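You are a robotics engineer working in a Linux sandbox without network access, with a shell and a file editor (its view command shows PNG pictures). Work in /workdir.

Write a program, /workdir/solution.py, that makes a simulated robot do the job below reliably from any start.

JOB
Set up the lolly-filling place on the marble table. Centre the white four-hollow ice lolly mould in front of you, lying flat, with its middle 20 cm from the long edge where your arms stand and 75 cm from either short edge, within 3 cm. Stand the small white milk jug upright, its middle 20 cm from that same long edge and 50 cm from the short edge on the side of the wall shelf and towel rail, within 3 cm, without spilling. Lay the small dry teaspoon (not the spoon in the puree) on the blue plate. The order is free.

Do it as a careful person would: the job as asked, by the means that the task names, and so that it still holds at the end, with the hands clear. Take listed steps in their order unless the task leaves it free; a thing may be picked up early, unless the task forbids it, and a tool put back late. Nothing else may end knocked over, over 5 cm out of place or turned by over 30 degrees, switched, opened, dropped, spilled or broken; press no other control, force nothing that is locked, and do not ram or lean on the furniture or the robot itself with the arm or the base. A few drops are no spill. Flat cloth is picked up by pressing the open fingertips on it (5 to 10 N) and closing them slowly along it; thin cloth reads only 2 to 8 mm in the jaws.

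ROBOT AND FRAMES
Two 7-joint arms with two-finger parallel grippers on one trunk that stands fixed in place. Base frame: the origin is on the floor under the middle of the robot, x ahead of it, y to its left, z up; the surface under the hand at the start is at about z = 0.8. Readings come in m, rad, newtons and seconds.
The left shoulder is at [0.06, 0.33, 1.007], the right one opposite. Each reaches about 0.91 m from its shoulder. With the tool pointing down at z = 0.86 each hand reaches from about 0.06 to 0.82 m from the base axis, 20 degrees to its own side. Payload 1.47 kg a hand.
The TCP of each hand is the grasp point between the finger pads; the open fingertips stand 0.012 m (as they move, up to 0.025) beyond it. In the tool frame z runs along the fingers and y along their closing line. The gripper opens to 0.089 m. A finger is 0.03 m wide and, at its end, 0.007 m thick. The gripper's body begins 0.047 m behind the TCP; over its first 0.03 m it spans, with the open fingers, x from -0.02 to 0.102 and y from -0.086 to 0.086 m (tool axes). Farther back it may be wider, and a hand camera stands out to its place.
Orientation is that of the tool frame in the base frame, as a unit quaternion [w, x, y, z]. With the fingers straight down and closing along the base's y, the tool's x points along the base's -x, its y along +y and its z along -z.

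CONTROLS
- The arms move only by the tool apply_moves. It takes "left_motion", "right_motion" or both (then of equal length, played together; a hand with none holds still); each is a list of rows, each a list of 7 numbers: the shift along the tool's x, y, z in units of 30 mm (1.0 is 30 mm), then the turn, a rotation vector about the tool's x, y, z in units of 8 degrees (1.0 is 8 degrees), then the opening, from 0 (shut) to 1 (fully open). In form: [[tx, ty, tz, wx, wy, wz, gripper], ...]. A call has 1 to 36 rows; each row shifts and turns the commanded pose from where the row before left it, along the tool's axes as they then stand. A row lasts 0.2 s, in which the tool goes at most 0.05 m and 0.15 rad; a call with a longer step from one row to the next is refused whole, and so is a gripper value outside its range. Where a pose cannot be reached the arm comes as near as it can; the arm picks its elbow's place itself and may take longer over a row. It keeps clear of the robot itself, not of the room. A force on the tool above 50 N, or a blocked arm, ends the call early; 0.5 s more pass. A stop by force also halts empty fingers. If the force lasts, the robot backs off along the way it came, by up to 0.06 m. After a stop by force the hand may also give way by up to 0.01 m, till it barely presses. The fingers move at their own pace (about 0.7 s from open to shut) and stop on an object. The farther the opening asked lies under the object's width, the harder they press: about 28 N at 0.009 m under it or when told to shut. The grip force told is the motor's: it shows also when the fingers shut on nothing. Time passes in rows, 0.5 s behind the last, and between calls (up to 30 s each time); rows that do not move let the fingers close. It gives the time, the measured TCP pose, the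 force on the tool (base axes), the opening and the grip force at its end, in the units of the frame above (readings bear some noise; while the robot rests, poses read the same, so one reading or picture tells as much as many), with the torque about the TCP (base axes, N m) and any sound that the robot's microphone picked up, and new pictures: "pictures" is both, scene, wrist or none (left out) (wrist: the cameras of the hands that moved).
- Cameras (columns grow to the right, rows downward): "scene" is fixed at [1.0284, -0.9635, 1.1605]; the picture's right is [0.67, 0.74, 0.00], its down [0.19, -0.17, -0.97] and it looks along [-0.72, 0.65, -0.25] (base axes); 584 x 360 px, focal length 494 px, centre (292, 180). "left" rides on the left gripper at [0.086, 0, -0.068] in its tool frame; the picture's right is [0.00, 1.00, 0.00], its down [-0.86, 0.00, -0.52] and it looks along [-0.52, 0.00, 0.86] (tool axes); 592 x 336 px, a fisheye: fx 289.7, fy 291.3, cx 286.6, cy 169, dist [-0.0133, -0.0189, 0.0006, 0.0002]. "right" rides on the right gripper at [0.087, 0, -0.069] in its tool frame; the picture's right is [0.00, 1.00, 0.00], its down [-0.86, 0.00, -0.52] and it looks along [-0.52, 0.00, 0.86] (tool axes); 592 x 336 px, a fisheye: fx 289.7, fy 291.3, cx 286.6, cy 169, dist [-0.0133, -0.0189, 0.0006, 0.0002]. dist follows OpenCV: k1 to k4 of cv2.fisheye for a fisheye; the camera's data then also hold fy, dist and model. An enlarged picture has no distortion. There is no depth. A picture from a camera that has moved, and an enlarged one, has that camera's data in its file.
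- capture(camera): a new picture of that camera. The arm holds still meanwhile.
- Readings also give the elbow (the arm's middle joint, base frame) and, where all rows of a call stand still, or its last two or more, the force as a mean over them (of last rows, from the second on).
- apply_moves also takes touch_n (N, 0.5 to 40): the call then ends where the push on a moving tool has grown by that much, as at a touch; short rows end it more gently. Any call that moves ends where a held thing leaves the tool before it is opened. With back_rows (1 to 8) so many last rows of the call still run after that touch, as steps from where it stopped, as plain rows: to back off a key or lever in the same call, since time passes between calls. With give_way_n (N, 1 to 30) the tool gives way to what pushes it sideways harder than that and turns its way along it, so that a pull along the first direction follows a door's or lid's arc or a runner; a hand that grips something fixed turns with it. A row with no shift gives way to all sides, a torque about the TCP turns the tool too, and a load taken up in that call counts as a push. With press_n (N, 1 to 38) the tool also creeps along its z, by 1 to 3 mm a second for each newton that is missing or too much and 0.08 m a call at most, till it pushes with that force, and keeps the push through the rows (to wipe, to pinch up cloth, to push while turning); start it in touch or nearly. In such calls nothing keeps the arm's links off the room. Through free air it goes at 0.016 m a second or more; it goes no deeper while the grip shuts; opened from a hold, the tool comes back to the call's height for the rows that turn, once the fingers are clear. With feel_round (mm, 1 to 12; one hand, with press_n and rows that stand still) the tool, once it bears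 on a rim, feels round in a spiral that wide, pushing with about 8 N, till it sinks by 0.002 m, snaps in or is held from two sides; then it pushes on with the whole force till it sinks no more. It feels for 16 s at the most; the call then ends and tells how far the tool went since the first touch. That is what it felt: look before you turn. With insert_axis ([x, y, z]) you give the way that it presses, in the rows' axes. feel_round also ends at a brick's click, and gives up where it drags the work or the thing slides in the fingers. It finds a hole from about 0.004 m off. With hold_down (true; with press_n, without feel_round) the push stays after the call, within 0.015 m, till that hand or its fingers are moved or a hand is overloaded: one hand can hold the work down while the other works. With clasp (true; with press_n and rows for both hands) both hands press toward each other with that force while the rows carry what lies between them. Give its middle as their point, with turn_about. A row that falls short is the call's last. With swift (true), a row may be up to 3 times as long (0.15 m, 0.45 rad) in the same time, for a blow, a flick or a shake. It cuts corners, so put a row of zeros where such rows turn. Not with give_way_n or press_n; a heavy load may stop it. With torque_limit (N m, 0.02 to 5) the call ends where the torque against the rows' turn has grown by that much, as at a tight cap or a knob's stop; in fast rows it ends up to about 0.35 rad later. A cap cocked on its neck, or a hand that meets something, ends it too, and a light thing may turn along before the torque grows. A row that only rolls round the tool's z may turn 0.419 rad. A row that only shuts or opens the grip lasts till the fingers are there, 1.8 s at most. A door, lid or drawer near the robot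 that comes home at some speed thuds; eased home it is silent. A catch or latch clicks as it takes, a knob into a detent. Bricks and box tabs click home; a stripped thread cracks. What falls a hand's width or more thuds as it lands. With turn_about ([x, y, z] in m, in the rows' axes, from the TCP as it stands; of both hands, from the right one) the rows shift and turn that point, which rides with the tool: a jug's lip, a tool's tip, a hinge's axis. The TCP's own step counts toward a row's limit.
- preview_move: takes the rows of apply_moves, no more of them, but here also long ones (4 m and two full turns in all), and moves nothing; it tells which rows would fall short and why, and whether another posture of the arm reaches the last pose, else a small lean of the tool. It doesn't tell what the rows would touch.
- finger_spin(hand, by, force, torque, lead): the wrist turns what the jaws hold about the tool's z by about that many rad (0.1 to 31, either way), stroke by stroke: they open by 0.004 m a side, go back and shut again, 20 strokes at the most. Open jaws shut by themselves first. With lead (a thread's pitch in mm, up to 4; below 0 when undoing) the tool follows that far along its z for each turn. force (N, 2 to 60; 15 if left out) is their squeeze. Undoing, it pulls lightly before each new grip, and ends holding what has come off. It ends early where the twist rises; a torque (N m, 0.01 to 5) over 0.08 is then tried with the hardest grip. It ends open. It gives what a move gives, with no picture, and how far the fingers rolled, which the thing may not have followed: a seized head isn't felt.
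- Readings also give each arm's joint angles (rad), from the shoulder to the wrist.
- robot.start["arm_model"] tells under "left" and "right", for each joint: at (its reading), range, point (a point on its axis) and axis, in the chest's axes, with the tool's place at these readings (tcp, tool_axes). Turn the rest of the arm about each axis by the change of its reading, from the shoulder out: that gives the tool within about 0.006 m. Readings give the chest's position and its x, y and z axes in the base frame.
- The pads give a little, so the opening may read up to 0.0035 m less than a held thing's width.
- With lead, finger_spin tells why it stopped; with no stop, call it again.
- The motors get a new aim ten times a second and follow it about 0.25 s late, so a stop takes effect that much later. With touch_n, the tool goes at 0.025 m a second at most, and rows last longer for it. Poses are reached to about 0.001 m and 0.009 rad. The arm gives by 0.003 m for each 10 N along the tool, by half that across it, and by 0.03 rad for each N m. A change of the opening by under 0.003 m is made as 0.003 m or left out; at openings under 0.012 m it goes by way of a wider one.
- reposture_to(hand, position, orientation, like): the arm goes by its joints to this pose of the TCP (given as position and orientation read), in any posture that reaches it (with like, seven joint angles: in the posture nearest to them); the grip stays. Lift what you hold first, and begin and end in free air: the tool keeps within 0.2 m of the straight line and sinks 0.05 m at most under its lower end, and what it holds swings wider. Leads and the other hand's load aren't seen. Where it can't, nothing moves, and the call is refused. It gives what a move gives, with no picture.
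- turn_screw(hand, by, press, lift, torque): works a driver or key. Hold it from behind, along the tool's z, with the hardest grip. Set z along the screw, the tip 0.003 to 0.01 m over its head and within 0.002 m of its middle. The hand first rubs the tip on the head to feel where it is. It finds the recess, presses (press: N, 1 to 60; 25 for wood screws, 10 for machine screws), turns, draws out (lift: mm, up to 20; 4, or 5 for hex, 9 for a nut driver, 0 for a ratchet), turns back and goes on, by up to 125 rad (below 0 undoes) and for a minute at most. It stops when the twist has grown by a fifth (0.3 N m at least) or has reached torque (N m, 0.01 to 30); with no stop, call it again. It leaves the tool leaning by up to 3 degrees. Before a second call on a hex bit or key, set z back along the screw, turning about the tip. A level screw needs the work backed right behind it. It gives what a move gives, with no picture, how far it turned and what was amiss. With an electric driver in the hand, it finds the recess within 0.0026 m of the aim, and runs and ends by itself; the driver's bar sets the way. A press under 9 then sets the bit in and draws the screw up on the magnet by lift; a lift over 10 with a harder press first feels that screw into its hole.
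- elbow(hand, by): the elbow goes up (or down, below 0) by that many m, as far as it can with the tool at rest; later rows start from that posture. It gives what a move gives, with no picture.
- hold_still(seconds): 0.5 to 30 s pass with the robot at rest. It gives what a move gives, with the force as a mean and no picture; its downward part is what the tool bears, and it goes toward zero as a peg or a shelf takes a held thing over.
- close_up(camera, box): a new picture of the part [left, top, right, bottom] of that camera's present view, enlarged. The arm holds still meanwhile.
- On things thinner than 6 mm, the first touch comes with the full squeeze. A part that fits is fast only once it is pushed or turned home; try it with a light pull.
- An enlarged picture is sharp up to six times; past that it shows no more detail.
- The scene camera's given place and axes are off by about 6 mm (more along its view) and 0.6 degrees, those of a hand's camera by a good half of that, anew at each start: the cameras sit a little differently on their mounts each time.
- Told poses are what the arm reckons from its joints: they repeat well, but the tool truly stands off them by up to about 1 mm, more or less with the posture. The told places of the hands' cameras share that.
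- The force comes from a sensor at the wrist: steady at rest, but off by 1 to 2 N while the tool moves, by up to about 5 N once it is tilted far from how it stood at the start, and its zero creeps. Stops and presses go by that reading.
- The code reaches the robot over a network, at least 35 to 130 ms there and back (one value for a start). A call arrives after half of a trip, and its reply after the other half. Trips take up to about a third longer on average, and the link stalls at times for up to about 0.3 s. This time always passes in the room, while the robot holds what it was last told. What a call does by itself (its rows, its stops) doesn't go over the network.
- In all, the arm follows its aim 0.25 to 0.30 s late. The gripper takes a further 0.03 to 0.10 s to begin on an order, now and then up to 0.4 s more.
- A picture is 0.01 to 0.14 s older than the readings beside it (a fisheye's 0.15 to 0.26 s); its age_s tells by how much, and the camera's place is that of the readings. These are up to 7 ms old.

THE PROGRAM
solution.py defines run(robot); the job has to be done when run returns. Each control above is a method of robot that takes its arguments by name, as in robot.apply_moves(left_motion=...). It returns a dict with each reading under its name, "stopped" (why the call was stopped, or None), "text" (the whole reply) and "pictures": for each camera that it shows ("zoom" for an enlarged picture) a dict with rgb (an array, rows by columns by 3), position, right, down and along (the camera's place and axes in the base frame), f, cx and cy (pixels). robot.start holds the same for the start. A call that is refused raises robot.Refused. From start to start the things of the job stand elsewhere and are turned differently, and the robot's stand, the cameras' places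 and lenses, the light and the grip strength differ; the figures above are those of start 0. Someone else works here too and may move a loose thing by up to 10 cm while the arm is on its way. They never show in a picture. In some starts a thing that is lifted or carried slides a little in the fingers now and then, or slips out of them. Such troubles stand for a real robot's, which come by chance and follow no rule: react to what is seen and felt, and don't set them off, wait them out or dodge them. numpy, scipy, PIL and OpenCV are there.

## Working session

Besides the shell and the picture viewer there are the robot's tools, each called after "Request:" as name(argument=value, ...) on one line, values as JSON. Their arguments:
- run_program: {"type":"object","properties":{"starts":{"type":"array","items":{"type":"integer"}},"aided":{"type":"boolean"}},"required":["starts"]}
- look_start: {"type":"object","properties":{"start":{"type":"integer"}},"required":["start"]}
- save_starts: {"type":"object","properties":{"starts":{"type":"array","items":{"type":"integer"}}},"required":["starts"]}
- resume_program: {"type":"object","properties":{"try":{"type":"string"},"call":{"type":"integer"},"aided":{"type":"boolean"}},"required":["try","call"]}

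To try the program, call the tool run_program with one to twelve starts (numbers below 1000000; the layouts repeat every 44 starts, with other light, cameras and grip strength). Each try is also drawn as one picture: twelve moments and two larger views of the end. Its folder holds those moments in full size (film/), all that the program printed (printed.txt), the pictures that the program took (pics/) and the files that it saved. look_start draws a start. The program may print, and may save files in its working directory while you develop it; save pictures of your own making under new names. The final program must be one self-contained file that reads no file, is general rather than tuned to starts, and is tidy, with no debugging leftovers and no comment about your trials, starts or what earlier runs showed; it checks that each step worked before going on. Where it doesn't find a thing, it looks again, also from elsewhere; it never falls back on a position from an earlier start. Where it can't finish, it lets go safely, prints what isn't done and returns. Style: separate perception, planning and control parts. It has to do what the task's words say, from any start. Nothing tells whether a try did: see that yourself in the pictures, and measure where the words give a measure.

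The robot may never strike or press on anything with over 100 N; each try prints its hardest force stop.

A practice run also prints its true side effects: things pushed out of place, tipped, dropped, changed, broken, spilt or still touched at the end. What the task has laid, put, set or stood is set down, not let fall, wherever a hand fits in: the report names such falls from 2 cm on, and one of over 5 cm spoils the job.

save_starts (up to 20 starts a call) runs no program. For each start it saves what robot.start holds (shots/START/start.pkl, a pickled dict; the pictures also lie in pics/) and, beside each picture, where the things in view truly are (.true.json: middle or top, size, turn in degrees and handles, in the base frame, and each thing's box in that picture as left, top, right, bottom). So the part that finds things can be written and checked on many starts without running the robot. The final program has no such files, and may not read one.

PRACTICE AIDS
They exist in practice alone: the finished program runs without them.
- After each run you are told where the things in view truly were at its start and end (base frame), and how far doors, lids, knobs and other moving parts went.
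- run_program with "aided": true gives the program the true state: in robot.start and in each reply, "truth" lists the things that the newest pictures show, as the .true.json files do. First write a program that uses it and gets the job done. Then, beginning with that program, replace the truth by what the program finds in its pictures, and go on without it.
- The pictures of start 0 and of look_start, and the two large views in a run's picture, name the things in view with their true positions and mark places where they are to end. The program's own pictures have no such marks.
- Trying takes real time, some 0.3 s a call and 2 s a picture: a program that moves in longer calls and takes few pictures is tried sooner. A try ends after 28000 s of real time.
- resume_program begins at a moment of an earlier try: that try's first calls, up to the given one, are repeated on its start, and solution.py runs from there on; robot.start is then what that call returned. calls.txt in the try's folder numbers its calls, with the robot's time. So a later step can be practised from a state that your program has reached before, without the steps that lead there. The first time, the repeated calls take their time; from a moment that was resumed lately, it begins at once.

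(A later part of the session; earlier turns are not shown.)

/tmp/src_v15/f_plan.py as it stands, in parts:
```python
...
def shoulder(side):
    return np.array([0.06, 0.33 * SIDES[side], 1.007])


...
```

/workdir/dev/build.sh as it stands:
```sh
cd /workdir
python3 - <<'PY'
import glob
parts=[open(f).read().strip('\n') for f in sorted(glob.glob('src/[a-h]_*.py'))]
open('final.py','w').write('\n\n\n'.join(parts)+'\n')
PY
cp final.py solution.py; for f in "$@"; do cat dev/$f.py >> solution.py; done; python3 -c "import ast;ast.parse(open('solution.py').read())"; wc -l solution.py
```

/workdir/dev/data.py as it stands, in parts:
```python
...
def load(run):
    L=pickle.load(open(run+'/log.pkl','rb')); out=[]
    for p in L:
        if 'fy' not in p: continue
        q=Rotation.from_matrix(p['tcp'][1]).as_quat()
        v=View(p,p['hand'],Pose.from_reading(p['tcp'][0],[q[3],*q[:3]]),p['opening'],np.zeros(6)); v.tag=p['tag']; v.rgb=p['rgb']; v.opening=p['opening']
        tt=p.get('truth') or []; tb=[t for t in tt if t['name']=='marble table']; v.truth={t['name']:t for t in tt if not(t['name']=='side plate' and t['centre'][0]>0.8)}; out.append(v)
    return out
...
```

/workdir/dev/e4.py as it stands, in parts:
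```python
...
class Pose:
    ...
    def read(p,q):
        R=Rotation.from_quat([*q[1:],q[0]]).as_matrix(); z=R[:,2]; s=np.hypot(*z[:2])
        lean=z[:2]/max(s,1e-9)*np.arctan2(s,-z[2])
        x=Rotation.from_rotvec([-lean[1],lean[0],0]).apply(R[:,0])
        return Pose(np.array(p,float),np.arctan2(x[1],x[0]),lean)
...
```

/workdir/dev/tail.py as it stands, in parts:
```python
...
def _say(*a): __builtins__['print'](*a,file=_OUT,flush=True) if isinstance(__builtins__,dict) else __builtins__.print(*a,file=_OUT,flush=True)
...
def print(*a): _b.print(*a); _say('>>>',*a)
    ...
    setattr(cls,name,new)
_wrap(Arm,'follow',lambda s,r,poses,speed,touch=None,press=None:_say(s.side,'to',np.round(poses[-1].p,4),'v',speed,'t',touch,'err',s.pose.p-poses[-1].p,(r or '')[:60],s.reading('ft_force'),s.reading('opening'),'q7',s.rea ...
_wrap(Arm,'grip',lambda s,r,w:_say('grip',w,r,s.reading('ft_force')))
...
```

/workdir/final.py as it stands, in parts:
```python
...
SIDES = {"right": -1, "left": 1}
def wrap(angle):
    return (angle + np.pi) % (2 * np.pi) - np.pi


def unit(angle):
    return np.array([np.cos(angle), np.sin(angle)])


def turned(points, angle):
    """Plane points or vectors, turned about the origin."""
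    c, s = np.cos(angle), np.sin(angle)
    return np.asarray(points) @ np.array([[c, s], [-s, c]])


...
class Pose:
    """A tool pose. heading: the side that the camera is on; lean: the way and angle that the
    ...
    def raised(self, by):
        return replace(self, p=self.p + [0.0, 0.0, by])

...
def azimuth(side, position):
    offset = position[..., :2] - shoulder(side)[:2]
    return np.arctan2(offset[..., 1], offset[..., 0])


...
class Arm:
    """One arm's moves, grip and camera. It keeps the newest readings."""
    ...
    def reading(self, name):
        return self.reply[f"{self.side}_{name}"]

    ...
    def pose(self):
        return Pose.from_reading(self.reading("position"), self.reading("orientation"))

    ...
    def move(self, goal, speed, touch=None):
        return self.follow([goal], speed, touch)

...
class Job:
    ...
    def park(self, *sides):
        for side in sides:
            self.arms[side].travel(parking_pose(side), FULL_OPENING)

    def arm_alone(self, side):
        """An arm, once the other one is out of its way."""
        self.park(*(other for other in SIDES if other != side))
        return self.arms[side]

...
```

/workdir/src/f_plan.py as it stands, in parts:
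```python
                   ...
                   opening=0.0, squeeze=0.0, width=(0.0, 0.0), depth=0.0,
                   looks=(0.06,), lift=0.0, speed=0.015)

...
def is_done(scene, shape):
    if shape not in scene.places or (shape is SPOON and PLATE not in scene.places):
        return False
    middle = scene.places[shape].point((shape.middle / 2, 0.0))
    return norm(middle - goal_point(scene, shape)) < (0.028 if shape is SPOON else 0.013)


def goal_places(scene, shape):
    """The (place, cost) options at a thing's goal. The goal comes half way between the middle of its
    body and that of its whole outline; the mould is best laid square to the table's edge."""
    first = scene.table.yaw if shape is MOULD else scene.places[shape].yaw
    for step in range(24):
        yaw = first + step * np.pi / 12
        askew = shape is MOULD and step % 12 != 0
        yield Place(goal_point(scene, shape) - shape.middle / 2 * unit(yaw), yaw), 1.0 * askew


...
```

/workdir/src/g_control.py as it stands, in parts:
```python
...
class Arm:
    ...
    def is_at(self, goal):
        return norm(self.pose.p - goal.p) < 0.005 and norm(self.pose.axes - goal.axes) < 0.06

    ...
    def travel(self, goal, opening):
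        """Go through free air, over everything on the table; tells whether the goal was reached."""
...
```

```bash
cd /workdir; for r in runs/01[03-9]* runs/02*; do [ -f $r/trace.txt ] && echo $(basename $r) $(grep -o "elb [0-9.]*" $r/trace.txt | awk '{print $2}' | sort -n | head -1) $(grep -c blocked $r/trace.txt); done | column -c 160; n=$(grep -n "slide was stopped" runs/023_start93/trace.txt | cut -d: -f1); sed -n 1,${n}p runs/023_start93/trace.txt | grep " to " | tail -32 | sed -E 's/err.*q7/q7/' ; grep -i -m3 block runs/023_start93/calls.txt; ls runs/023_start93/film
```

```text
left to [0.2999 0.3604 1.03  ] v 0.2 t None q7 -0.658 elb 1.1759 590.4 
left to [0.2999 0.3604 1.03  ] v 0.2 t None q7 0.358 elb 1.1109 593.8 
left to [0.2984 0.3516 0.965 ] v 0.2 t None q7 -1.393 elb 1.1931 600.8 
left to [0.2927 0.3572 1.03  ] v 0.2 t None q7 -1.721 elb 1.2079 603.7 
left to [0.2927 0.3572 1.03  ] v 0.2 t None q7 -0.714 elb 1.1631 607.2 
left to [0.2927 0.3572 1.03  ] v 0.2 t None q7 0.3 elb 1.093 610.6 
left to [0.2989 0.3518 0.965 ] v 0.2 t None q7 -1.445 elb 1.184 616.5 
left to [0.2989 0.3518 0.905 ] v 0.08 t None q7 -1.447 elb 1.189 618.5 
left to [0.2989 0.3518 0.865 ] v 0.025 t 4.0 q7 -1.452 elb 1.1999 621.8 
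left to [0.2989 0.3518 0.8465] v 0.008 t 4.0 q7 -1.471 elb 1.2081 625.1 
>>> teaspoon: the jaws closed to 0 mm, which is not its width
left to [0.2987 0.3521 0.965 ] v 0.08 t None q7 -1.443 elb 1.184 631.7 
left to [0.292  0.3577 1.03  ] v 0.2 t None q7 -1.768 elb 1.2049 634.6 
left to [0.292  0.3577 1.03  ] v 0.2 t None q7 -0.745 elb 1.1529 638.0 
left to [0.292  0.3577 1.03  ] v 0.2 t None q7 0.269 elb 1.0838 641.5 
left to [0.2987 0.3741 0.965 ] v 0.2 t None q7 -1.717 elb 1.1989 648.1 
left to [0.3049 0.3638 1.03  ] v 0.2 t None q7 -1.799 elb 1.2062 650.5 
left to [0.3049 0.3638 1.03  ] v 0.2 t None q7 -0.773 elb 1.155 654.0 
left to [0.3049 0.3638 1.03  ] v 0.2 t None q7 0.265 elb 1.083 657.5 
left to [0.299  0.3516 0.965 ] v 0.2 t None q7 1.082 elb 0.9911 662.2 
left to [0.2934 0.3572 1.03  ] v 0.2 t None q7 -1.792 elb 1.2 669.8 
left to [0.2934 0.3572 1.03  ] v 0.2 t None q7 -0.768 elb 1.1469 673.3 
left to [0.2934 0.3572 1.03  ] v 0.2 t None q7 0.236 elb 1.0779 676.5 
left to [0.2995 0.3517 0.965 ] v 0.2 t None q7 1.098 elb 0.9941 680.6 
left to [0.2995 0.3517 0.905 ] v 0.08 t None q7 1.232 elb 0.9989 682.5 
left to [0.2995 0.3517 0.865 ] v 0.025 t 4.0 q7 1.283 elb 0.999 685.8 
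left to [0.2999 0.3517 0.965 ] v 0.08 t None q7 1.251 elb 1.05 688.7 
left to [0.3308 0.3181 0.9643] v 0.2 t None q7 1.367 elb 1.0421 691.4 
left to [0.331  0.3188 0.8843] v 0.08 t None q7 1.45 elb 0.9952 694.1 
left to [0.3311 0.3188 0.8193] v 0.008 t 3.0 q7 1.492 elb 0.9909 703.1 
left to [0.3312 0.3189 0.8323] v 0.01 t None q7 1.492 elb 0.9909 703.8 
left to [0.3108 0.2835 0.8324] v 0.015 t None q7 1.541 elb 0.9461 708.3 
00_0s.png
01_47s.png
02_93s.png
03_137s.png
04_193s.png
05_244s.png
06_340s.png
07_427s.png
08_590s.png
09_813s.png
10_905s.png
11_1042s.pngbash: column: command not found
```

```bash
cd /workdir; for r in runs/01[03-9]* runs/02*; do [ -f $r/trace.txt ] && echo -n "$(basename $r):$(grep -o "elb [0-9.]*" $r/trace.txt | awk '{print $2}' | sort -n | head -1)/$(grep -c blocked $r/trace.txt)  "; done | fold -w 200; echo; python3 - <<'EOF'
import re,glob,numpy as np
R=[]
for f in glob.glob('runs/0[12]*/trace.txt'):
    for l in open(f):
        m=re.match(r'(left|right) to \[(.*?)\].* q7 (\S+) elb (\S+)',l)
        if m:
            p=np.array(m[2].split(),float); s=1 if m[1]=='left' else -1
            R.append((np.hypot(p[0]-.06,p[1]-.33*s),p[2],s*float(m[3]),float(m[4])))
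R=np.array(R); R=R[R[:,1]<0.99]
print(len(R))
for d0,d1 in ((.1,.22),(.22,.26),(.26,.3),(.3,.35),(.35,.45),(.45,1)):
    print(d0,d1,[ (int(m.sum()), round(R[m,3].min(),2)) if m.any() else None for q0,q1 in ((-3,-1.5),(-1.5,-.5),(-.5,.5),(.5,1.5),(1.5,3)) for m in [(R[:,0]>d0)&(R[:,0]<d1)&(R[:,2]>q0)&(R[:,2]<q1)]])
EOF
```

```text
010_start1:1.0931/0  010_start10:1.0789/0  010_start13:1.1651/0  010_start4:1.111/0  010_start6:1.0561/0  010_start7:1.1339/0  010_start8:1.062/0  010_start9:1.058/0  013_start11:1.135/0  013_start14:
1.0809/0  013_start15:1.0961/0  013_start16:1.0709/0  013_start17:1.132/0  013_start18:1.1298/0  013_start19:1.1309/0  013_start20:1.0471/0  013_start22:1.1119/0  013_start24:1.1431/0  013_start25:1.1
559/0  013_start26:1.0461/0  014_start45:1.0789/0  014_start46:1.134/0  014_start54:1.085/0  014_start65:1.1088/0  014_start74:1.1231/0  014_start75:0.9951/0  015_start49:1.053/0  015_start50:1.089/0 
 015_start57:1.142/0  015_start67:1.1491/0  015_start89:1.0859/0  015_start98:1.0911/0  016_start98:1.02/0  017_start44:1.1762/0  017_start51:1.1291/0  017_start58:1.135/0  017_start60:1.161/0  018_st
art58:1.0899/0  019_start51:1.088/0  020_start47:1.041/0  020_start52:1.1111/0  020_start56:1.138/0  020_start62:1.0919/0  020_start68:1.143/0  020_start70:1.117/0  021_start52:1.065/0  022_start62:1.
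0642/0  023_start100:1.144/0  023_start103:1.1341/0  023_start107:1.1199/0  023_start112:1.143/0  023_start91:1.0602/0  023_start93:0.9459/13  
3121
0.1 0.22 [(7, np.float64(1.19)), (31, np.float64(1.09)), (3, np.float64(1.04)), (21, np.float64(1.07)), (33, np.float64(0.96))]
0.22 0.26 [(18, np.float64(1.2)), (134, np.float64(1.1)), (45, np.float64(1.06)), (81, np.float64(0.99)), (36, np.float64(0.95))]
0.26 0.3 [(16, np.float64(1.21)), (126, np.float64(1.14)), (52, np.float64(1.22)), (34, np.float64(0.99)), (42, np.float64(1.09))]
0.3 0.35 [(37, np.float64(1.19)), (201, np.float64(1.1)), (269, np.float64(1.0)), (85, np.float64(1.0)), (27, np.float64(1.18))]
0.35 0.45 [(89, np.float64(1.23)), (107, np.float64(1.21)), (156, np.float64(1.12)), (86, np.float64(1.24)), (13, np.float64(1.25))]
0.45 1 [(58, np.float64(1.07)), (488, np.float64(1.08)), (285, np.float64(1.04)), (303, np.float64(1.11)), (238, np.float64(1.09))]
```

View /workdir/runs/023_start93/film.png

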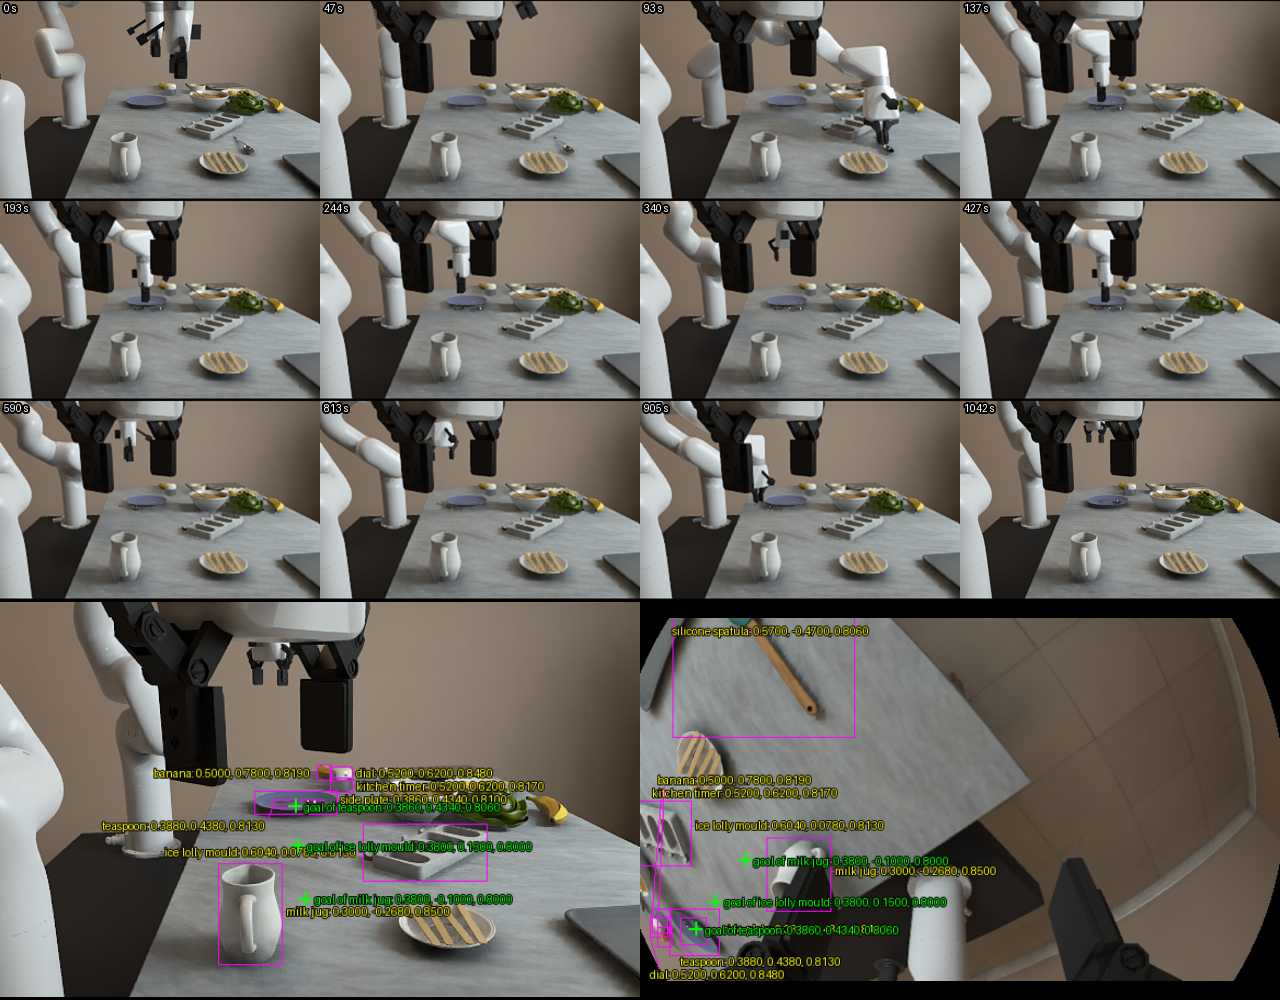

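```bash
cd /workdir; grep -E " (69[0-9]|70[0-9])\.[0-9] s" runs/023_start93/calls.txt; cat > dev/x_elbow.py <<'EOF'
def run(robot):
    print(robot.start['text'][:900])
    a=Arm(robot,'left'); a.asked_opening=0.0
    def st(t): print(t,a.reading('elbow'),a.reading('joint angles'),a.pose.p,a.reply['stopped'],a.reply['clock'])
    st('start')
    a.reply=robot.elbow(hand='left',by=0.25); print(a.reply['text'][:300]); st('elbow')
    a.move(a.pose.raised(0.13),0.08); st('up')
    a.reply=robot.elbow(hand='left',by=0.25); st('elbow')
    a.move(a.pose.raised(-0.06),0.08); st('down')
    a.move(a.pose.raised(-0.06),0.008); st('down')
    a.move(replace(a.pose,p=a.pose.p+[-.02,-.03,0]),0.015); st('side')
    a.move(a.pose.raised(0.13),0.08); st('up')
EOF
bash dev/build.sh tail x_elbow
```

```text
378 691.4 s apply_moves
379 691.4 s capture
380 694.1 s apply_moves
381 694.2 s capture
382 699.2 s apply_moves
383 703.1 s apply_moves
384 703.8 s apply_moves
385 708.3 s apply_moves
386 709.0 s apply_moves
387 709.1 s capture
1421 solution.py
```

Request:
resume_program(try="023_start93", call=385, aided=true)

```text
start 93: the program ran to its end; ended at 714 s after 7 calls; force stops 0; side effects: teaspoon is still touched; picture: runs/024_start93/film.png
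truly, at the start (base frame, m): milk jug middle [0.3, -0.268, 0.85], turned -90.0 degrees; marble table top [0.6, 0.15, 0.8], turned -90.0 degrees; teaspoon middle [0.65, -0.1, 0.807], turned -90.0 degrees; dessert plate top [0.38, 0.43, 0.806], turned -90.0 degrees; ice lolly mould middle [0.604, 0.078, 0.813], turned -137.0 degrees; lolly stick middle [0.514, -0.235, 0.821], turned -87.0 degrees; lolly stick middle [0.534, -0.235, 0.821], turned -92.0 degrees; lolly stick middle [0.555, -0.235, 0.821], turned -88.0 degrees; saucer middle [0.545, -0.235, 0.81], turned -90.0 degrees; lolly stick middle [0.576, -0.235, 0.821], turned -94.0 degrees; side plate middle [0.38, 0.43, 0.81], turned -90.0 degrees; spoon middle [0.619, 0.346, 0.857], turned -50.0 degrees; bowl middle [0.652, 0.307, 0.837], turned -90.0 degrees; silicone spatula middle [0.57, -0.47, 0.806], turned -8.0 degrees
truly, at the end (base frame, m): milk jug middle [0.3, -0.268, 0.85], turned -90.0 degrees; marble table top [0.6, 0.15, 0.8], turned -90.0 degrees; teaspoon middle [0.283, 0.328, 0.807], turned -47.0 degrees; dessert plate top [0.38, 0.43, 0.806], turned -90.0 degrees; ice lolly mould middle [0.604, 0.078, 0.813], turned -137.0 degrees; side plate middle [0.38, 0.43, 0.81], turned -90.0 degrees; spoon middle [0.619, 0.346, 0.857], turned -50.0 degrees; bowl middle [0.652, 0.307, 0.837], turned -90.0 degrees; kitchen timer middle [0.52, 0.62, 0.817], turned -102.0 degrees; dial middle [0.52, 0.62, 0.848], turned to 0.0 degrees (shut 0.0, open 355.0); silicone spatula middle [0.57, -0.47, 0.806], turned -8.0 degrees
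truly, parts that move: dial turns from 0 (shut) to 355 (open) degrees: 0 at the start, 0 to 0 on the way, 0 at the end
, 1.1008]
right_orientation: [-0.002, 0.939, -0.343, 0.002]
right_ft_force: [-0.5, -1.6, 0.1]
right_moment: [0.23, -0.07, 0.0]
right_opening: 0.0888
right_grasp_force: 0.0
right_joint angles: [0.084, -0.485, -0.628, 2.014, -0.272, 1.529, 0.223]
right_elbow: [-0.036, -0.3691, 1.2861]
left joints allow a turn about the tool's z of: [6.283, -1.396]
the left forearm leant on something, up to 48 N
chest position: [-0.0001, 0.0001, 1.007]
chest axes: [[1.0, 0.0, 0.0], [0.0, 1.0, 0.0], [0.0, 0.0, 1.0]]
hardest press of base, trunk or arm so far: 47 N
stops so
start [-0.007, 0.0472, 0.9461] [-1.166, -1.834, 1.262, 2.817, 1.361, 1.918, 1.541] [0.3125 0.287  0.8313] stopped in row 15 (left hand): the arm was blocked (forearm on the robot's body); the commanded pose is now the measured one 708.3
clock: 709.1
left_position: [0.3125, 0.2871, 0.8314]
left_orientation: [0.0, 0.373, 0.928, 0.001]
left_ft_force: [0.0, -0.6, 0.2]
left_moment: [0.09, 0.03, 0.01]
left_opening: 0.0
left_grasp_force: 21.6
left_joint angles: [-1.166, -1.834, 1.262, 2.817, 1.363, 1.916, 1.541]
left_elbow: [-0.007, 0.047
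elbow [-0.007, 0.0472, 0.9461] [-1.166, -1.834, 1.262, 2.817, 1.363, 1.916, 1.541] [0.3125 0.2871 0.8314] None 709.1
up [-0.007, 0.0472, 0.9461] [-1.166, -1.834, 1.262, 2.817, 1.363, 1.916, 1.541] [0.3129 0.2872 0.8315] stopped in row 1 (left hand): the arm was blocked (forearm on the robot's body); the commanded pose is now the measured one 709.9
elbow [-0.007, 0.0472, 0.9461] [-1.166, -1.834, 1.262, 2.817, 1.363, 1.916, 1.541] [0.3128 0.2873 0.8315] None 710.8
down [-0.007, 0.046, 0.9459] [-1.166, -1.834, 1.26, 2.817, 1.361, 1.915, 1.539] [0.3129 0.2875 0.8316] stopped in row 1 (left hand): the arm was blocked (forearm on the robot's body); the commanded pose is now the measured one 711.5
down [-0.008, 0.0459, 0.9499] [-1.164, -1.819, 1.264, 2.817, 1.356, 1.901, 1.543] [0.3128 0.2887 0.8312] stopped in row 2 (left hand): the arm was blocked (forearm on the robot's body); the commanded pose is now the measured one 712.5
side [-0.0089, 0.0449, 0.954] [-1.162, -1.805, 1.265, 2.817, 1.349, 1.878, 1.548] [0.3138 0.2913 0.8315] stopped in row 3 (left hand): the arm was blocked (forearm on the robot's body); the commanded pose is now the measured one 713.4
up [-0.0089, 0.045, 0.9551] [-1.162, -1.801, 1.264, 2.817, 1.349, 1.876, 1.546] [0.3138 0.2911 0.8316] stopped in row 2 (left hand): the arm was blocked (forearm on the robot's body); the commanded pose is now the measured one 714.2
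```

```bash
cd /workdir; cat > dev/x_elbow.py <<'EOF'
def run(robot):
    a=Arm(robot,'left'); a.asked_opening=0.0
    def st(t): _say(t,a.reading('elbow'),a.reading('joint angles'),a.pose.p,round(a.pose.heading,2),a.reply['stopped'],a.reply['clock'])
    def up():
        a.reply=robot.elbow(hand='left',by=0.25); st('ELBOW')
    st('start'); up()
    a.move(a.pose.raised(-0.08),0.08); st('down')
    a.move(a.pose.raised(-0.03),0.008); st('down')
    a.move(replace(a.pose,p=a.pose.p+[-.02,-.03,0]),0.015); st('side')
    a.move(a.pose.raised(0.11),0.08); st('up')
    for xy in ((0.30,0.35),(0.25,0.3),(0.24,0.42),(0.3,0.15)):
        p=np.r_[xy,0.965]
        for h in (0,2.5,0,-2.5,2.5,-2.5):
            a.move(Pose(p,azimuth('left',p)+h),0.2); st(f'turn {h}')
            if a.reading('elbow')[2]<1.12: up()
            if a.reply['stopped']: return
EOF
bash dev/build.sh tail x_elbow
```

```text
1425 solution.py
```

Request:
resume_program(try="023_start93", call=378, aided=true)

```text
start 93: the program ran to its end; ended at 881 s after 43 calls; force stops 0; side effects: none; picture: runs/025_start93/film.png
truly, at the start (base frame, m): milk jug middle [0.3, -0.268, 0.85], turned -90.0 degrees; marble table top [0.6, 0.15, 0.8], turned -90.0 degrees; teaspoon middle [0.65, -0.1, 0.807], turned -90.0 degrees; dessert plate top [0.38, 0.43, 0.806], turned -90.0 degrees; ice lolly mould middle [0.604, 0.078, 0.813], turned -137.0 degrees; lolly stick middle [0.514, -0.235, 0.821], turned -87.0 degrees; lolly stick middle [0.534, -0.235, 0.821], turned -92.0 degrees; lolly stick middle [0.555, -0.235, 0.821], turned -88.0 degrees; saucer middle [0.545, -0.235, 0.81], turned -90.0 degrees; lolly stick middle [0.576, -0.235, 0.821], turned -94.0 degrees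; side plate middle [0.38, 0.43, 0.81], turned -90.0 degrees; spoon middle [0.619, 0.346, 0.857], turned -50.0 degrees; bowl middle [0.652, 0.307, 0.837], turned -90.0 degrees; silicone spatula middle [0.57, -0.47, 0.806], turned -8.0 degrees
truly, at the end (base frame, m): milk jug middle [0.3, -0.268, 0.85], turned -90.0 degrees; marble table top [0.6, 0.15, 0.8], turned -90.0 degrees; teaspoon middle [0.296, 0.355, 0.807], turned -44.0 degrees; dessert plate top [0.38, 0.43, 0.806], turned -90.0 degrees; ice lolly mould middle [0.604, 0.078, 0.813], turned -137.0 degrees; side plate middle [0.38, 0.43, 0.81], turned -90.0 degrees; spoon middle [0.619, 0.346, 0.857], turned -50.0 degrees; bowl middle [0.652, 0.307, 0.837], turned -90.0 degrees; silicone spatula middle [0.57, -0.47, 0.806], turned -8.0 degrees
truly, parts that move: dial turns from 0 (shut) to 355 (open) degrees: 0 at the start, 0 to 0 on the way, 0 at the end
```

```bash
cd /workdir; grep -v "^left to" runs/025_start93/trace.txt
```

```text
start [0.073, 0.0352, 1.0421] [-1.48, -1.567, 0.857, 2.534, 0.949, 1.951, 1.367] [0.3307 0.3174 0.9646] 2.36 None 691.4
ELBOW [-0.09, 0.269, 1.257] [-0.295, -0.745, 0.284, 2.649, 0.204, 1.223, 2.211] [0.3308 0.3179 0.9642] 2.36 None 693.2
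down [-0.0651, 0.2741, 1.2709] [-0.288, -0.641, 0.346, 2.826, 0.255, 0.942, 2.204] [0.3305 0.3175 0.884 ] 2.36 None 695.6
down [-0.0451, 0.2788, 1.281] [-0.288, -0.562, 0.372, 2.876, 0.271, 0.815, 2.204] [0.3301 0.3176 0.8534] 2.36 None 700.0
side [-0.074, 0.2809, 1.2678] [-0.204, -0.658, 0.419, 2.923, 0.335, 0.86, 2.276] [0.3105 0.2883 0.8538] 2.36 None 703.8
up [-0.1151, 0.2711, 1.24] [-0.234, -0.836, 0.325, 2.69, 0.251, 1.269, 2.278] [0.3107 0.2885 0.964 ] 2.36 None 706.4
turn 0 [-0.1231, 0.3979, 1.2311] [0.278, -0.885, -0.293, 2.712, -0.23, 1.302, 0.232] [0.2999 0.3503 0.9654] 0.08 None 711.1
turn 2.5 [-0.1129, 0.248, 1.235] [-0.379, -0.871, 0.241, 2.714, 0.188, 1.29, 2.306] [0.3007 0.3502 0.9654] 2.58 None 716.3
turn 0 [-0.1241, 0.397, 1.231] [0.274, -0.887, -0.288, 2.716, -0.23, 1.299, 0.241] [0.3005 0.35   0.9653] 0.09 None 721.5
turn -2.5 [-0.0689, 0.5559, 1.1509] [0.922, -1.197, -0.705, 2.67, -0.651, 1.562, -1.798] [0.2998 0.3501 0.9655] -2.42 None 726.7
turn 2.5 [-0.112, 0.247, 1.236] [-0.382, -0.866, 0.246, 2.712, 0.187, 1.292, 2.307] [0.3004 0.3501 0.9653] 2.58 None 737.0
turn -2.5 [-0.0698, 0.5542, 1.1542] [0.915, -1.187, -0.702, 2.67, -0.646, 1.557, -1.798] [0.2999 0.3498 0.9656] -2.41 None 747.4
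turn 0 [-0.1601, 0.4129, 1.189] [0.333, -1.089, -0.129, 2.812, -0.115, 1.417, 0.134] [0.2502 0.2995 0.9651] -0.16 None 752.2
turn 2.5 [-0.1632, 0.2101, 1.163] [-0.412, -1.18, 0.398, 2.794, 0.367, 1.503, 2.065] [0.2503 0.3    0.9651] 2.34 None 757.4
turn 0 [-0.1613, 0.4128, 1.1879] [0.328, -1.091, -0.133, 2.813, -0.113, 1.417, 0.127] [0.2505 0.3003 0.9653] -0.16 None 762.6
turn -2.5 [-0.048, 0.5861, 1.1149] [1.066, -1.349, -0.574, 2.766, -0.567, 1.665, -1.794] [0.2505 0.3003 0.9655] -2.66 None 767.7
ELBOW [-0.1672, 0.389, 1.19] [0.243, -1.086, -0.059, 2.815, -0.059, 1.41, -2.435] [0.2504 0.3001 0.9656] -2.66 None 769.3
turn 2.5 [-0.1002, 0.0951, 1.096] [-0.864, -1.412, 0.62, 2.752, 0.62, 1.731, 1.707] [0.2506 0.3004 0.9653] 2.35 None 779.6
ELBOW [-0.1741, 0.3441, 1.1909] [0.073, -1.082, 0.058, 2.815, 0.054, 1.412, 2.438] [0.2502 0.3004 0.9651] 2.35 None 781.3
turn -2.5 [0.0771, 0.6272, 1.0201] [1.517, -1.667, -0.675, 2.712, -0.754, 1.99, -1.431] [0.2506 0.3003 0.9654] -2.66 None 791.6
ELBOW [-0.157, 0.4279, 1.186] [0.386, -1.101, -0.168, 2.813, -0.154, 1.422, -2.327] [0.2505 0.3001 0.9655] -2.66 None 793.4
turn 0 [-0.103, 0.1671, 1.196] [-0.738, -1.056, 0.204, 2.794, 0.183, 1.401, -0.208] [0.2405 0.4197 0.9652] 0.46 None 799.6
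turn 2.5 [0.0591, 0.0509, 1.1111] [-1.456, -1.358, 0.628, 2.742, 0.614, 1.684, 1.744] [0.2401 0.4205 0.9653] 2.97 None 804.8
ELBOW [0.0538, 0.0521, 1.114] [-1.438, -1.347, 0.621, 2.744, 0.606, 1.674, 1.756] [0.24   0.4204 0.9654] 2.97 None 806.8
turn 0 [-0.109, 0.173, 1.195] [-0.709, -1.061, 0.183, 2.798, 0.161, 1.396, -0.185] [0.2398 0.4205 0.9658] 0.46 None 811.9
turn -2.5 [-0.1808, 0.35, 1.1799] [0.01, -1.117, -0.344, 2.789, -0.314, 1.445, -2.14] [0.2398 0.4205 0.9658] -2.03 None 817.1
turn 2.5 [0.051, 0.053, 1.1162] [-1.428, -1.34, 0.618, 2.744, 0.6, 1.667, 1.763] [0.24   0.4203 0.9654] 2.96 None 827.5
ELBOW [-0.1289, 0.2081, 1.202] [-0.557, -1.033, 0.066, 2.796, 0.063, 1.384, 2.428] [0.2401 0.4204 0.9651] 2.96 None 829.1
turn -2.5 [-0.106, 0.575, 1.04] [0.86, -1.593, -0.698, 2.698, -0.756, 1.934, -1.477] [0.2401 0.4199 0.9658] -2.04 None 839.4
ELBOW [-0.113, 0.5689, 1.047] [0.831, -1.573, -0.695, 2.702, -0.747, 1.911, -1.497] [0.2401 0.42   0.9659] -2.03 None 841.7
turn 0 [-0.0031, 0.443, 1.2751] [0.956, -0.62, -0.271, 2.576, -0.168, 1.171, 0.155] [0.3    0.1497 0.9656] -0.64 None 845.1
turn 2.5 [-0.0588, 0.3709, 1.2771] [0.414, -0.611, 0.201, 2.581, 0.124, 1.162, 2.384] [0.3    0.1498 0.9654] 1.85 None 850.2
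turn 0 [-0.0041, 0.4419, 1.275] [0.948, -0.62, -0.262, 2.578, -0.164, 1.169, 0.15] [0.2996 0.1494 0.9657] -0.65 None 855.4
turn -2.5 [0.0861, 0.519, 1.235] [1.525, -0.822, -0.719, 2.552, -0.52, 1.307, -2.005] [0.2995 0.1501 0.965 ] 3.14 None 860.6
turn 2.5 [-0.058, 0.371, 1.2772] [0.417, -0.606, 0.202, 2.576, 0.117, 1.166, 2.396] [0.2997 0.1496 0.9654] 1.86 None 871.0
turn -2.5 [0.0871, 0.5201, 1.235] [1.529, -0.826, -0.723, 2.55, -0.522, 1.309, -2.012] [0.2998 0.1497 0.9657] 3.13 None 881.3
```

```bash
cd /workdir; python3 - <<'EOF'
def sub(f,a,b,n=1):
    s=open(f).read(); assert s.count(a)>=1,(f,a); open(f,'w').write(s.replace(a,b,n))
sub('src/g_control.py','''                return False
            if self.is_at(goal):
                break
        return self.is_at(goal)
''','''                return False
            self._raise_elbow()
            if self.is_at(goal):
                break
        return self.is_at(goal)

    def _raise_elbow(self):
        """Turning the wrist swings the elbow sideways. Swung farther than the turn accounts for, it
        could bring the forearm against the trunk."""
        outward = azimuth(self.side, self.pose.p)
        swing = turned((self.reading("elbow") - shoulder(self.side))[:2], -outward)[1]
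        if abs(swing) > 0.08 + 0.06 * abs(wrap(self.pose.heading - outward)):
            self.reply = self.robot.elbow(hand=self.side, by=0.1)
''')
sub('src/f_plan.py','''looks=(0.06,), lift=0.0''','''looks=(), lift=0.0''')
s=open('dev/tail.py').read()
s=s.replace("'elb',s.reading('elbow')[2],","'elb',s.reading('elbow')[2],s.reading('elbow')[:2],")
s+='''
_re=Arm._raise_elbow
def _re2(s):
    r=s.reply; e=s.reading('elbow'); _re(s)
    if s.reply is not r: _say('   ELBOW',e,'->',s.reading('elbow'),'q7',s.reading('joint angles')[6],[l for l in s.reply['text'].split('\\n') if 'elbow' in l and '_elbow' not in l])
Arm._raise_elbow=_re2
'''
open('dev/tail.py','w').write(s)
import pickle,glob
st=pickle.load(open(sorted(glob.glob('shots/*/start.pkl'))[0],'rb'))
for side in ('left','right'):
    m=st['arm_model'][side]; print(m if len(str(m))<300 else [j['range'] for j in (m['joints'] if 'joints' in m else [])] or str(m)[:1500])
EOF
cat > dev/x_elbow.py <<'EOF'
def run(robot):
    rng=np.random.default_rng(1)
    job=Job(robot); job.park(*SIDES)
    for side in SIDES:
        a=job.arm_alone(side)
        for k in range(40):
            p=np.r_[shoulder(side)[:2]+rng.uniform(0.18,0.34)*unit(rng.uniform(-.8,.8)),1.0]; p[0]=max(p[0],0.22)
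            h=rng.choice([-2.5,-1.5,0,1.5,2.5])
            ok=a.travel(Pose(p,azimuth(side,p)+h),0.022)
            if not ok: print('not reached',p,h,a.reply['stopped'])
    print([l for l in a.reply['text'].split('\n') if 'press' in l])
EOF
bash dev/build.sh tail x_elbow
```

```text
{'at': [0.50632, 0.05358, 0.12322, 1.76767, -0.00698, 1.32069, -2.50996], 'range': [[-3.05433, 3.05433], [-2.02458, 2.05949], [-3.05433, 3.05433], [-0.05236, 3.15905], [-3.05433, 3.05433], [-1.65806, 3.10669], [-3.05433, 3.05433]], 'point': [[0.06, 0.33, 0.0], [0.06, 0.33, 0.0], [0.0737, 0.3224, 0.2926], [0.1161, 0.2915, 0.2898], [0.3998, 0.0848, 0.2801], [0.3998, 0.0848, 0.2801], [0.4612, 0.0399, 0.1832]], 'axis': [[0.0, 0.0, -1.0], [0.485, 0.8745, 0.0], [-0.0468, 0.026, -0.9986], [0.5887, 0.8083, -0.0066], [-0.7822, 0.5718, 0.2474], [0.5902, 0.8073, 0.0002], [-0.0002, -0.0001, 1.0]], 'slides': [False, False, False, False, False, False, False], 'tcp': [0.4612, 0.04, 0.0334], 'tool_axes': [[-1.0, -0.0003, -0.0002], [-0.0003, 1.0, 0.0001], [0.0002, 0.0001, -1.0]]}
{'at': [-1.06779, -0.25709, -0.03683, 1.92108, -0.00908, 1.47707, 2.03889], 'range': [[-3.05433, 3.05433], [-2.02458, 2.05949], [-3.05433, 3.05433], [-0.05236, 3.15905], [-3.05433, 3.05433], [-1.65806, 3.10669], [-3.05433, 3.05433]], 'point': [[0.06, -0.33, 0.0], [0.06, -0.33, 0.0], [0.0241, -0.2648, 0.2834], [0.0469, -0.3101, 0.2967], [0.2034, -0.6212, 0.3419], [0.2034, -0.6212, 0.3419], [0.2378, -0.689, 0.2449]], 'axis': [[0.0, 0.0, 1.0], [0.8761, 0.4821, 0.0], [-0.1226, 0.2227, 0.9672], [0.8926, 0.4507, 0.0093], [0.4495, -0.8884, -0.0934], [0.8923, 0.4515, 0.0003], [0.0004, -0.0001, -1.0]], 'slides': [False, False, False, False, False, False, False], 'tcp': [0.2379, -0.689, 0.0951], 'tool_axes': [[-1.0, -0.0003, -0.0004], [-0.0003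, 1.0, -0.0001], [0.0004, -0.0001, -1.0]]}
1435 solution.py
```

Request:
run_program(starts=[93], aided=true)

```text
start 93: the program ran to its end; ended at 423 s after 106 calls; force stops 0; side effects: none; picture: runs/026_start93/film.png
truly, at the start (base frame, m): milk jug middle [0.3, -0.268, 0.85], turned -90.0 degrees; marble table top [0.6, 0.15, 0.8], turned -90.0 degrees; teaspoon middle [0.65, -0.1, 0.807], turned -90.0 degrees; dessert plate top [0.38, 0.43, 0.806], turned -90.0 degrees; ice lolly mould middle [0.604, 0.078, 0.813], turned -137.0 degrees; lolly stick middle [0.514, -0.235, 0.821], turned -87.0 degrees; lolly stick middle [0.534, -0.235, 0.821], turned -92.0 degrees; lolly stick middle [0.555, -0.235, 0.821], turned -88.0 degrees; saucer middle [0.545, -0.235, 0.81], turned -90.0 degrees; lolly stick middle [0.576, -0.235, 0.821], turned -94.0 degrees; side plate middle [0.38, 0.43, 0.81], turned -90.0 degrees; spoon middle [0.619, 0.346, 0.857], turned -50.0 degrees; bowl middle [0.652, 0.307, 0.837], turned -90.0 degrees; silicone spatula middle [0.57, -0.47, 0.806], turned -8.0 degrees
truly, at the end (base frame, m): milk jug middle [0.3, -0.268, 0.85], turned -90.0 degrees; marble table top [0.6, 0.15, 0.8], turned -90.0 degrees; teaspoon middle [0.65, -0.1, 0.807], turned -90.0 degrees; dessert plate top [0.38, 0.43, 0.806], turned -90.0 degrees; ice lolly mould middle [0.604, 0.078, 0.813], turned -137.0 degrees; side plate middle [0.38, 0.43, 0.81], turned -90.0 degrees; silicone spatula middle [0.57, -0.47, 0.806], turned -8.0 degrees; spoon middle [0.619, 0.346, 0.857], turned -50.0 degrees; bowl middle [0.652, 0.307, 0.837], turned -90.0 degrees
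truly, parts that move: dial turns from 0 (shut) to 355 (open) degrees: 0 at the start, 0 to 0 on the way, 0 at the end
[]
```

```bash
cd /workdir; sed -E 's/v 0.2 t None err.*q7/q7/' runs/026_start93/trace.txt | cut -c1-210
```

```text
right to [ 0.33 -0.58  1.1 ] q7 0.243 elb 1.285 [-0.037, -0.374] 7.2 
   ELBOW [-0.037, -0.374, 1.285] -> [-0.0312, -0.361, 1.289] q7 0.201 []
left to [0.33 0.58 1.1 ] q7 0.047 elb 1.298 [-0.0021, 0.3171] 15.3 
right to [ 0.2568 -0.1572  1.    ] q7 2.012 elb 1.216 [-0.1472, -0.287] 19.1 
right to [ 0.3769 -0.4284  1.    ] q7 2.325 elb 1.2849 [-0.008, -0.249] 21.9 
right to [ 0.2745 -0.206   1.    ] q7 1.216 elb 1.2319 [-0.1349, -0.3239] 26.0 
right to [ 0.255  -0.5138  1.    ] q7 0.346 elb 1.2399 [-0.125, -0.3231] 28.8 
   ELBOW [-0.125, -0.3231, 1.2399] -> [-0.094, -0.271, 1.2551] q7 0.18 []
right to [ 0.36   -0.3117  1.    ] q7 -2.171 elb 1.259 [-0.044, -0.4501] 36.3 
right to [ 0.3511 -0.4248  1.    ] q7 1.435 elb 1.279 [-0.046, -0.27] 45.5 
right to [ 0.2705 -0.4696  1.    ] q7 1.501 elb 1.248 [-0.086, -0.235] 47.3 
right to [ 0.2574 -0.4089  1.    ] q7 0.222 elb 1.2078 [-0.1592, -0.328] 51.2 
right to [ 0.3417 -0.4333  1.    ] q7 0.178 elb 1.2722 [-0.075, -0.347] 53.0 
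right to [ 0.3091 -0.1032  1.    ] q7 -0.054 elb 1.2909 [-0.0192, -0.3731] 56.0 
right to [ 0.3553 -0.3105  1.    ] q7 -2.121 elb 1.2491 [-0.0399, -0.471] 60.2 
right to [ 0.22   -0.1895  1.    ] q7 1.009 elb 1.1787 [-0.1822, -0.3131] 66.6 
   ELBOW [-0.1822, -0.3131, 1.1787] -> [-0.119, -0.4461, 1.215] q7 1.415 []
right to [ 0.2745 -0.4814  1.    ] q7 0.654 elb 1.1828 [-0.146, -0.453] 70.7 
   ELBOW [-0.146, -0.453, 1.1828] -> [-0.109, -0.295, 1.2491] q7 0.201 []
right to [ 0.3593 -0.2753  1.    ] q7 -1.309 elb 1.2732 [-0.0441, -0.4152] 76.9 
right to [ 0.302  -0.5495  1.    ] q7 -1.121 elb 1.261 [-0.0879, -0.3761] 79.7 
right to [ 0.2538 -0.4934  1.    ] q7 0.223 elb 1.241 [-0.1169, -0.281] 83.3 
right to [ 0.2988 -0.1789  1.    ] q7 1.107 elb 1.2411 [-0.1171, -0.2821] 86.1 
right to [ 0.2496 -0.2153  1.    ] q7 -0.141 elb 1.2201 [-0.1392, -0.39] 89.7 
right to [ 0.3215 -0.3254  1.    ] q7 -2.046 elb 1.221 [-0.069, -0.4909] 94.0 
right to [ 0.2376 -0.2303  1.    ] q7 -1.367 elb 1.2031 [-0.108, -0.4782] 96.0 
right to [ 0.3193 -0.2017  1.    ] q7 -2.217 elb 1.2571 [-0.009, -0.4761] 98.8 
right to [ 0.3315 -0.4762  1.    ] q7 2.354 elb 1.2761 [-0.0171, -0.229] 110.4 
right to [ 0.2227 -0.2261  1.    ] q7 -1.215 elb 1.183 [-0.0671, -0.533] 120.7 
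right to [ 0.3799 -0.3444  1.    ] q7 -1.925 elb 1.2239 [-0.0051, -0.523] 122.9 
right to [ 0.22   -0.4888  1.    ] q7 -1.665 elb 1.116 [-0.184, -0.4611] 125.3 
   ELBOW [-0.184, -0.4611, 1.116] -> [-0.1491, -0.273, 1.2109] q7 -2.197 []
right to [ 0.3137 -0.179   1.    ] q7 -1.752 elb 1.264 [-0.0891, -0.3171] 129.7 
right to [ 0.2621 -0.4291  1.    ] q7 -1.503 elb 1.2259 [-0.121, -0.2428] 132.5 
right to [ 0.2877 -0.1213  1.    ] q7 -1.787 elb 1.267 [-0.085, -0.326] 135.7 
right to [ 0.264  -0.3358  1.    ] q7 0.764 elb 1.1309 [-0.056, -0.0851] 142.9 
   ELBOW [-0.056, -0.0851, 1.1309] -> [-0.156, -0.2719, 1.204] q7 1.353 []
right to [ 0.3051 -0.2947  1.    ] q7 -1.892 elb 1.1841 [-0.027, -0.553] 153.6 
right to [ 0.2369 -0.2796  1.    ] q7 0.045 elb 1.1861 [-0.164, -0.4089] 158.6 
right to [ 0.3147 -0.1494  1.    ] q7 -2.159 elb 1.2619 [0.0478, -0.4839] 164.2 
right to [ 0.3223 -0.4431  1.    ] q7 -1.031 elb 1.2331 [-0.104, -0.4329] 168.7 
right to [ 0.2445 -0.2219  1.    ] q7 -1.271 elb 1.2069 [-0.075, -0.5039] 171.5 
right to [ 0.2248 -0.2354  1.    ] q7 -0.105 elb 1.1918 [-0.1581, -0.4129] 175.1 
right to [ 0.2898 -0.3994  1.    ] q7 2.114 elb 1.2159 [-0.0571, -0.1531] 181.4 
right to [ 0.313 -0.473  1.   ] q7 0.082 elb 1.2718 [-0.0701, -0.2881] 186.2 
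right to [ 0.228  -0.3971  1.    ] q7 1.262 elb 1.173 [-0.1231, -0.1651] 189.6 
right to [ 0.2598 -0.4759  1.    ] q7 1.361 elb 1.242 [-0.052, -0.185] 191.4 
right to [ 0.2854 -0.245   1.    ] q7 -1.358 elb 1.2371 [-0.092, -0.4412] 198.8 
right to [ 0.33 -0.58  1.1 ] q7 0.08 elb 1.2961 [-0.0101, -0.3279] 204.0 
left to [0.3429 0.2987 1.    ] q7 2.122 elb 1.244 [-0.075, 0.212] 207.9 
left to [0.3072 0.4639 1.    ] q7 2.271 elb 1.259 [-0.0239, 0.1958] 210.1 
left to [0.2941 0.3464 1.    ] q7 2.126 elb 1.2111 [-0.101, 0.1851] 212.1 
left to [0.3711 0.1945 1.    ] q7 -2.337 elb 1.2878 [0.0091, 0.413] 223.3 
left to [0.2315 0.1905 1.    ] q7 1.881 elb 1.1629 [-0.1819, 0.2538] 233.2 
left to [0.3471 0.4241 1.    ] q7 -1.133 elb 1.2549 [-0.078, 0.4181] 239.2 
left to [0.2567 0.2905 1.    ] q7 -2.021 elb 1.1729 [-0.0869, 0.529] 242.8 
left to [0.3457 0.3098 1.    ] q7 0.023 elb 1.269 [-0.0791, 0.3499] 248.2 
left to [0.2944 0.4716 1.    ] q7 1.478 elb 1.262 [-0.068, 0.2442] 252.8 
left to [0.2976 0.3103 1.    ] q7 1.304 elb 1.231 [-0.1281, 0.273] 254.9 
left to [0.2538 0.1904 1.    ] q7 -2.107 elb 1.212 [0.0108, 0.5401] 264.5 
left to [0.2755 0.264  1.    ] q7 -1.203 elb 1.213 [-0.087, 0.486] 267.9 
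left to [0.2884 0.3582 1.    ] q7 -1.866 elb 1.1681 [-0.0931, 0.528] 270.2 
left to [0.3316 0.4665 1.    ] q7 2.403 elb 1.277 [-0.032, 0.2441] 281.0 
left to [0.3579 0.3766 1.    ] q7 -1.211 elb 1.2629 [-0.069, 0.4108] 290.2 
left to [0.3503 0.3302 1.    ] q7 2.274 elb 1.2631 [-0.0679, 0.2501] 297.3 
left to [0.2523 0.3264 1.    ] q7 0.185 elb 1.1882 [-0.1652, 0.404] 302.5 
left to [0.2612 0.332  1.    ] q7 -0.935 elb 1.1601 [-0.108, 0.5219] 306.1 
   ELBOW [-0.108, 0.5219, 1.1601] -> [-0.151, 0.422, 1.196] q7 -1.236 []
left to [0.3493 0.2315 1.    ] q7 1.986 elb 1.2331 [-0.0741, 0.19] 314.3 
left to [0.2835 0.1894 1.    ] q7 1.066 elb 1.2231 [-0.1362, 0.273] 317.5 
left to [0.3903 0.2776 1.    ] q7 1.236 elb 1.279 [-0.0331, 0.2541] 319.5 
left to [0.3203 0.1516 1.    ] q7 -1.576 elb 1.2829 [-0.044, 0.371] 326.1 
left to [0.321  0.1876 1.    ] q7 1.911 elb 1.213 [-0.1031, 0.19] 333.7 
left to [0.2455 0.4427 1.    ] q7 -1.049 elb 1.1881 [-0.172, 0.378] 339.4 
left to [0.2358 0.4969 1.    ] q7 -1.789 elb 1.1601 [-0.1731, 0.434] 342.0 
   ELBOW [-0.1731, 0.434, 1.1601] -> [-0.1159, 0.2581, 1.236] q7 -2.304 []
left to [0.3508 0.34   1.    ] q7 0.829 elb 1.189 [0.0029, 0.101] 350.2 
   ELBOW [0.0029, 0.101, 1.189] -> [-0.066, 0.2499, 1.2641] q7 1.29 []
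left to [0.2862 0.2918 1.    ] q7 1.197 elb 1.2141 [-0.1389, 0.2531] 353.4 
left to [0.22   0.4794 1.    ] q7 2.258 elb 1.215 [-0.0241, 0.1339] 357.6 
left to [0.3538 0.263  1.    ] q7 2.042 elb 1.2389 [-0.0691, 0.195] 360.4 
left to [0.2966 0.2846 1.    ] q7 1.164 elb 1.2231 [-0.1279, 0.2478] 363.2 
left to [0.2465 0.148  1.    ] q7 -2.29 elb 1.2472 [-0.0021, 0.4949] 372.8 
left to [0.3759 0.2171 1.    ] q7 -0.016 elb 1.291 [-0.0269, 0.3562] 378.5 
left to [0.3585 0.3026 1.    ] q7 1.382 elb 1.2749 [-0.0669, 0.3019] 382.5 
left to [0.2925 0.1032 1.    ] q7 -1.44 elb 1.2871 [0.0021, 0.413] 389.5 
left to [0.22   0.4937 1.    ] q7 -0.93 elb 1.1811 [-0.1791, 0.3651] 393.3 
   ELBOW [-0.1791, 0.3651, 1.1811] -> [-0.119, 0.2379, 1.2261] q7 -1.319 []
left to [0.3713 0.3832 1.    ] q7 -1.494 elb 1.284 [-0.047, 0.312] 396.8 
left to [0.3623 0.394  1.    ] q7 -0.145 elb 1.2771 [-0.0419, 0.258] 400.4 
left to [0.2792 0.1227 1.    ] q7 -1.682 elb 1.271 [-0.0731, 0.3669] 405.6 
left to [0.3062 0.2788 1.    ] q7 1.733 elb 1.1509 [-0.065, 0.1021] 415.1 
   ELBOW [-0.065, 0.1021, 1.1509] -> [-0.1171, 0.3269, 1.2459] q7 2.384 []
left to [0.241  0.2439 1.    ] q7 0.319 elb 1.1902 [-0.0779, 0.5199] 422.4 
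   ELBOW [-0.0779, 0.5199, 1.1902] -> [-0.0979, 0.4971, 1.1969] q7 0.236 []
>>> []
```

```bash
cd /workdir; python3 - <<'EOF'
def sub(f,a,b,n=1):
    s=open(f).read(); assert s.count(a)>=1,(f,a); open(f,'w').write(s.replace(a,b,n))
sub('src/g_control.py','''            self.reply = self.robot.elbow(hand=self.side, by=0.1)
''','''            with suppress(self.robot.Refused):
                self.reply = self.robot.elbow(hand=self.side, by=0.1)
''')
EOF
bash dev/build.sh tail; cp -r src /tmp/src_v27; cat dev/score.py | head -30
```

```text
1425 solution.py
import sys,re,numpy as np
# usage: paste run text on stdin
```

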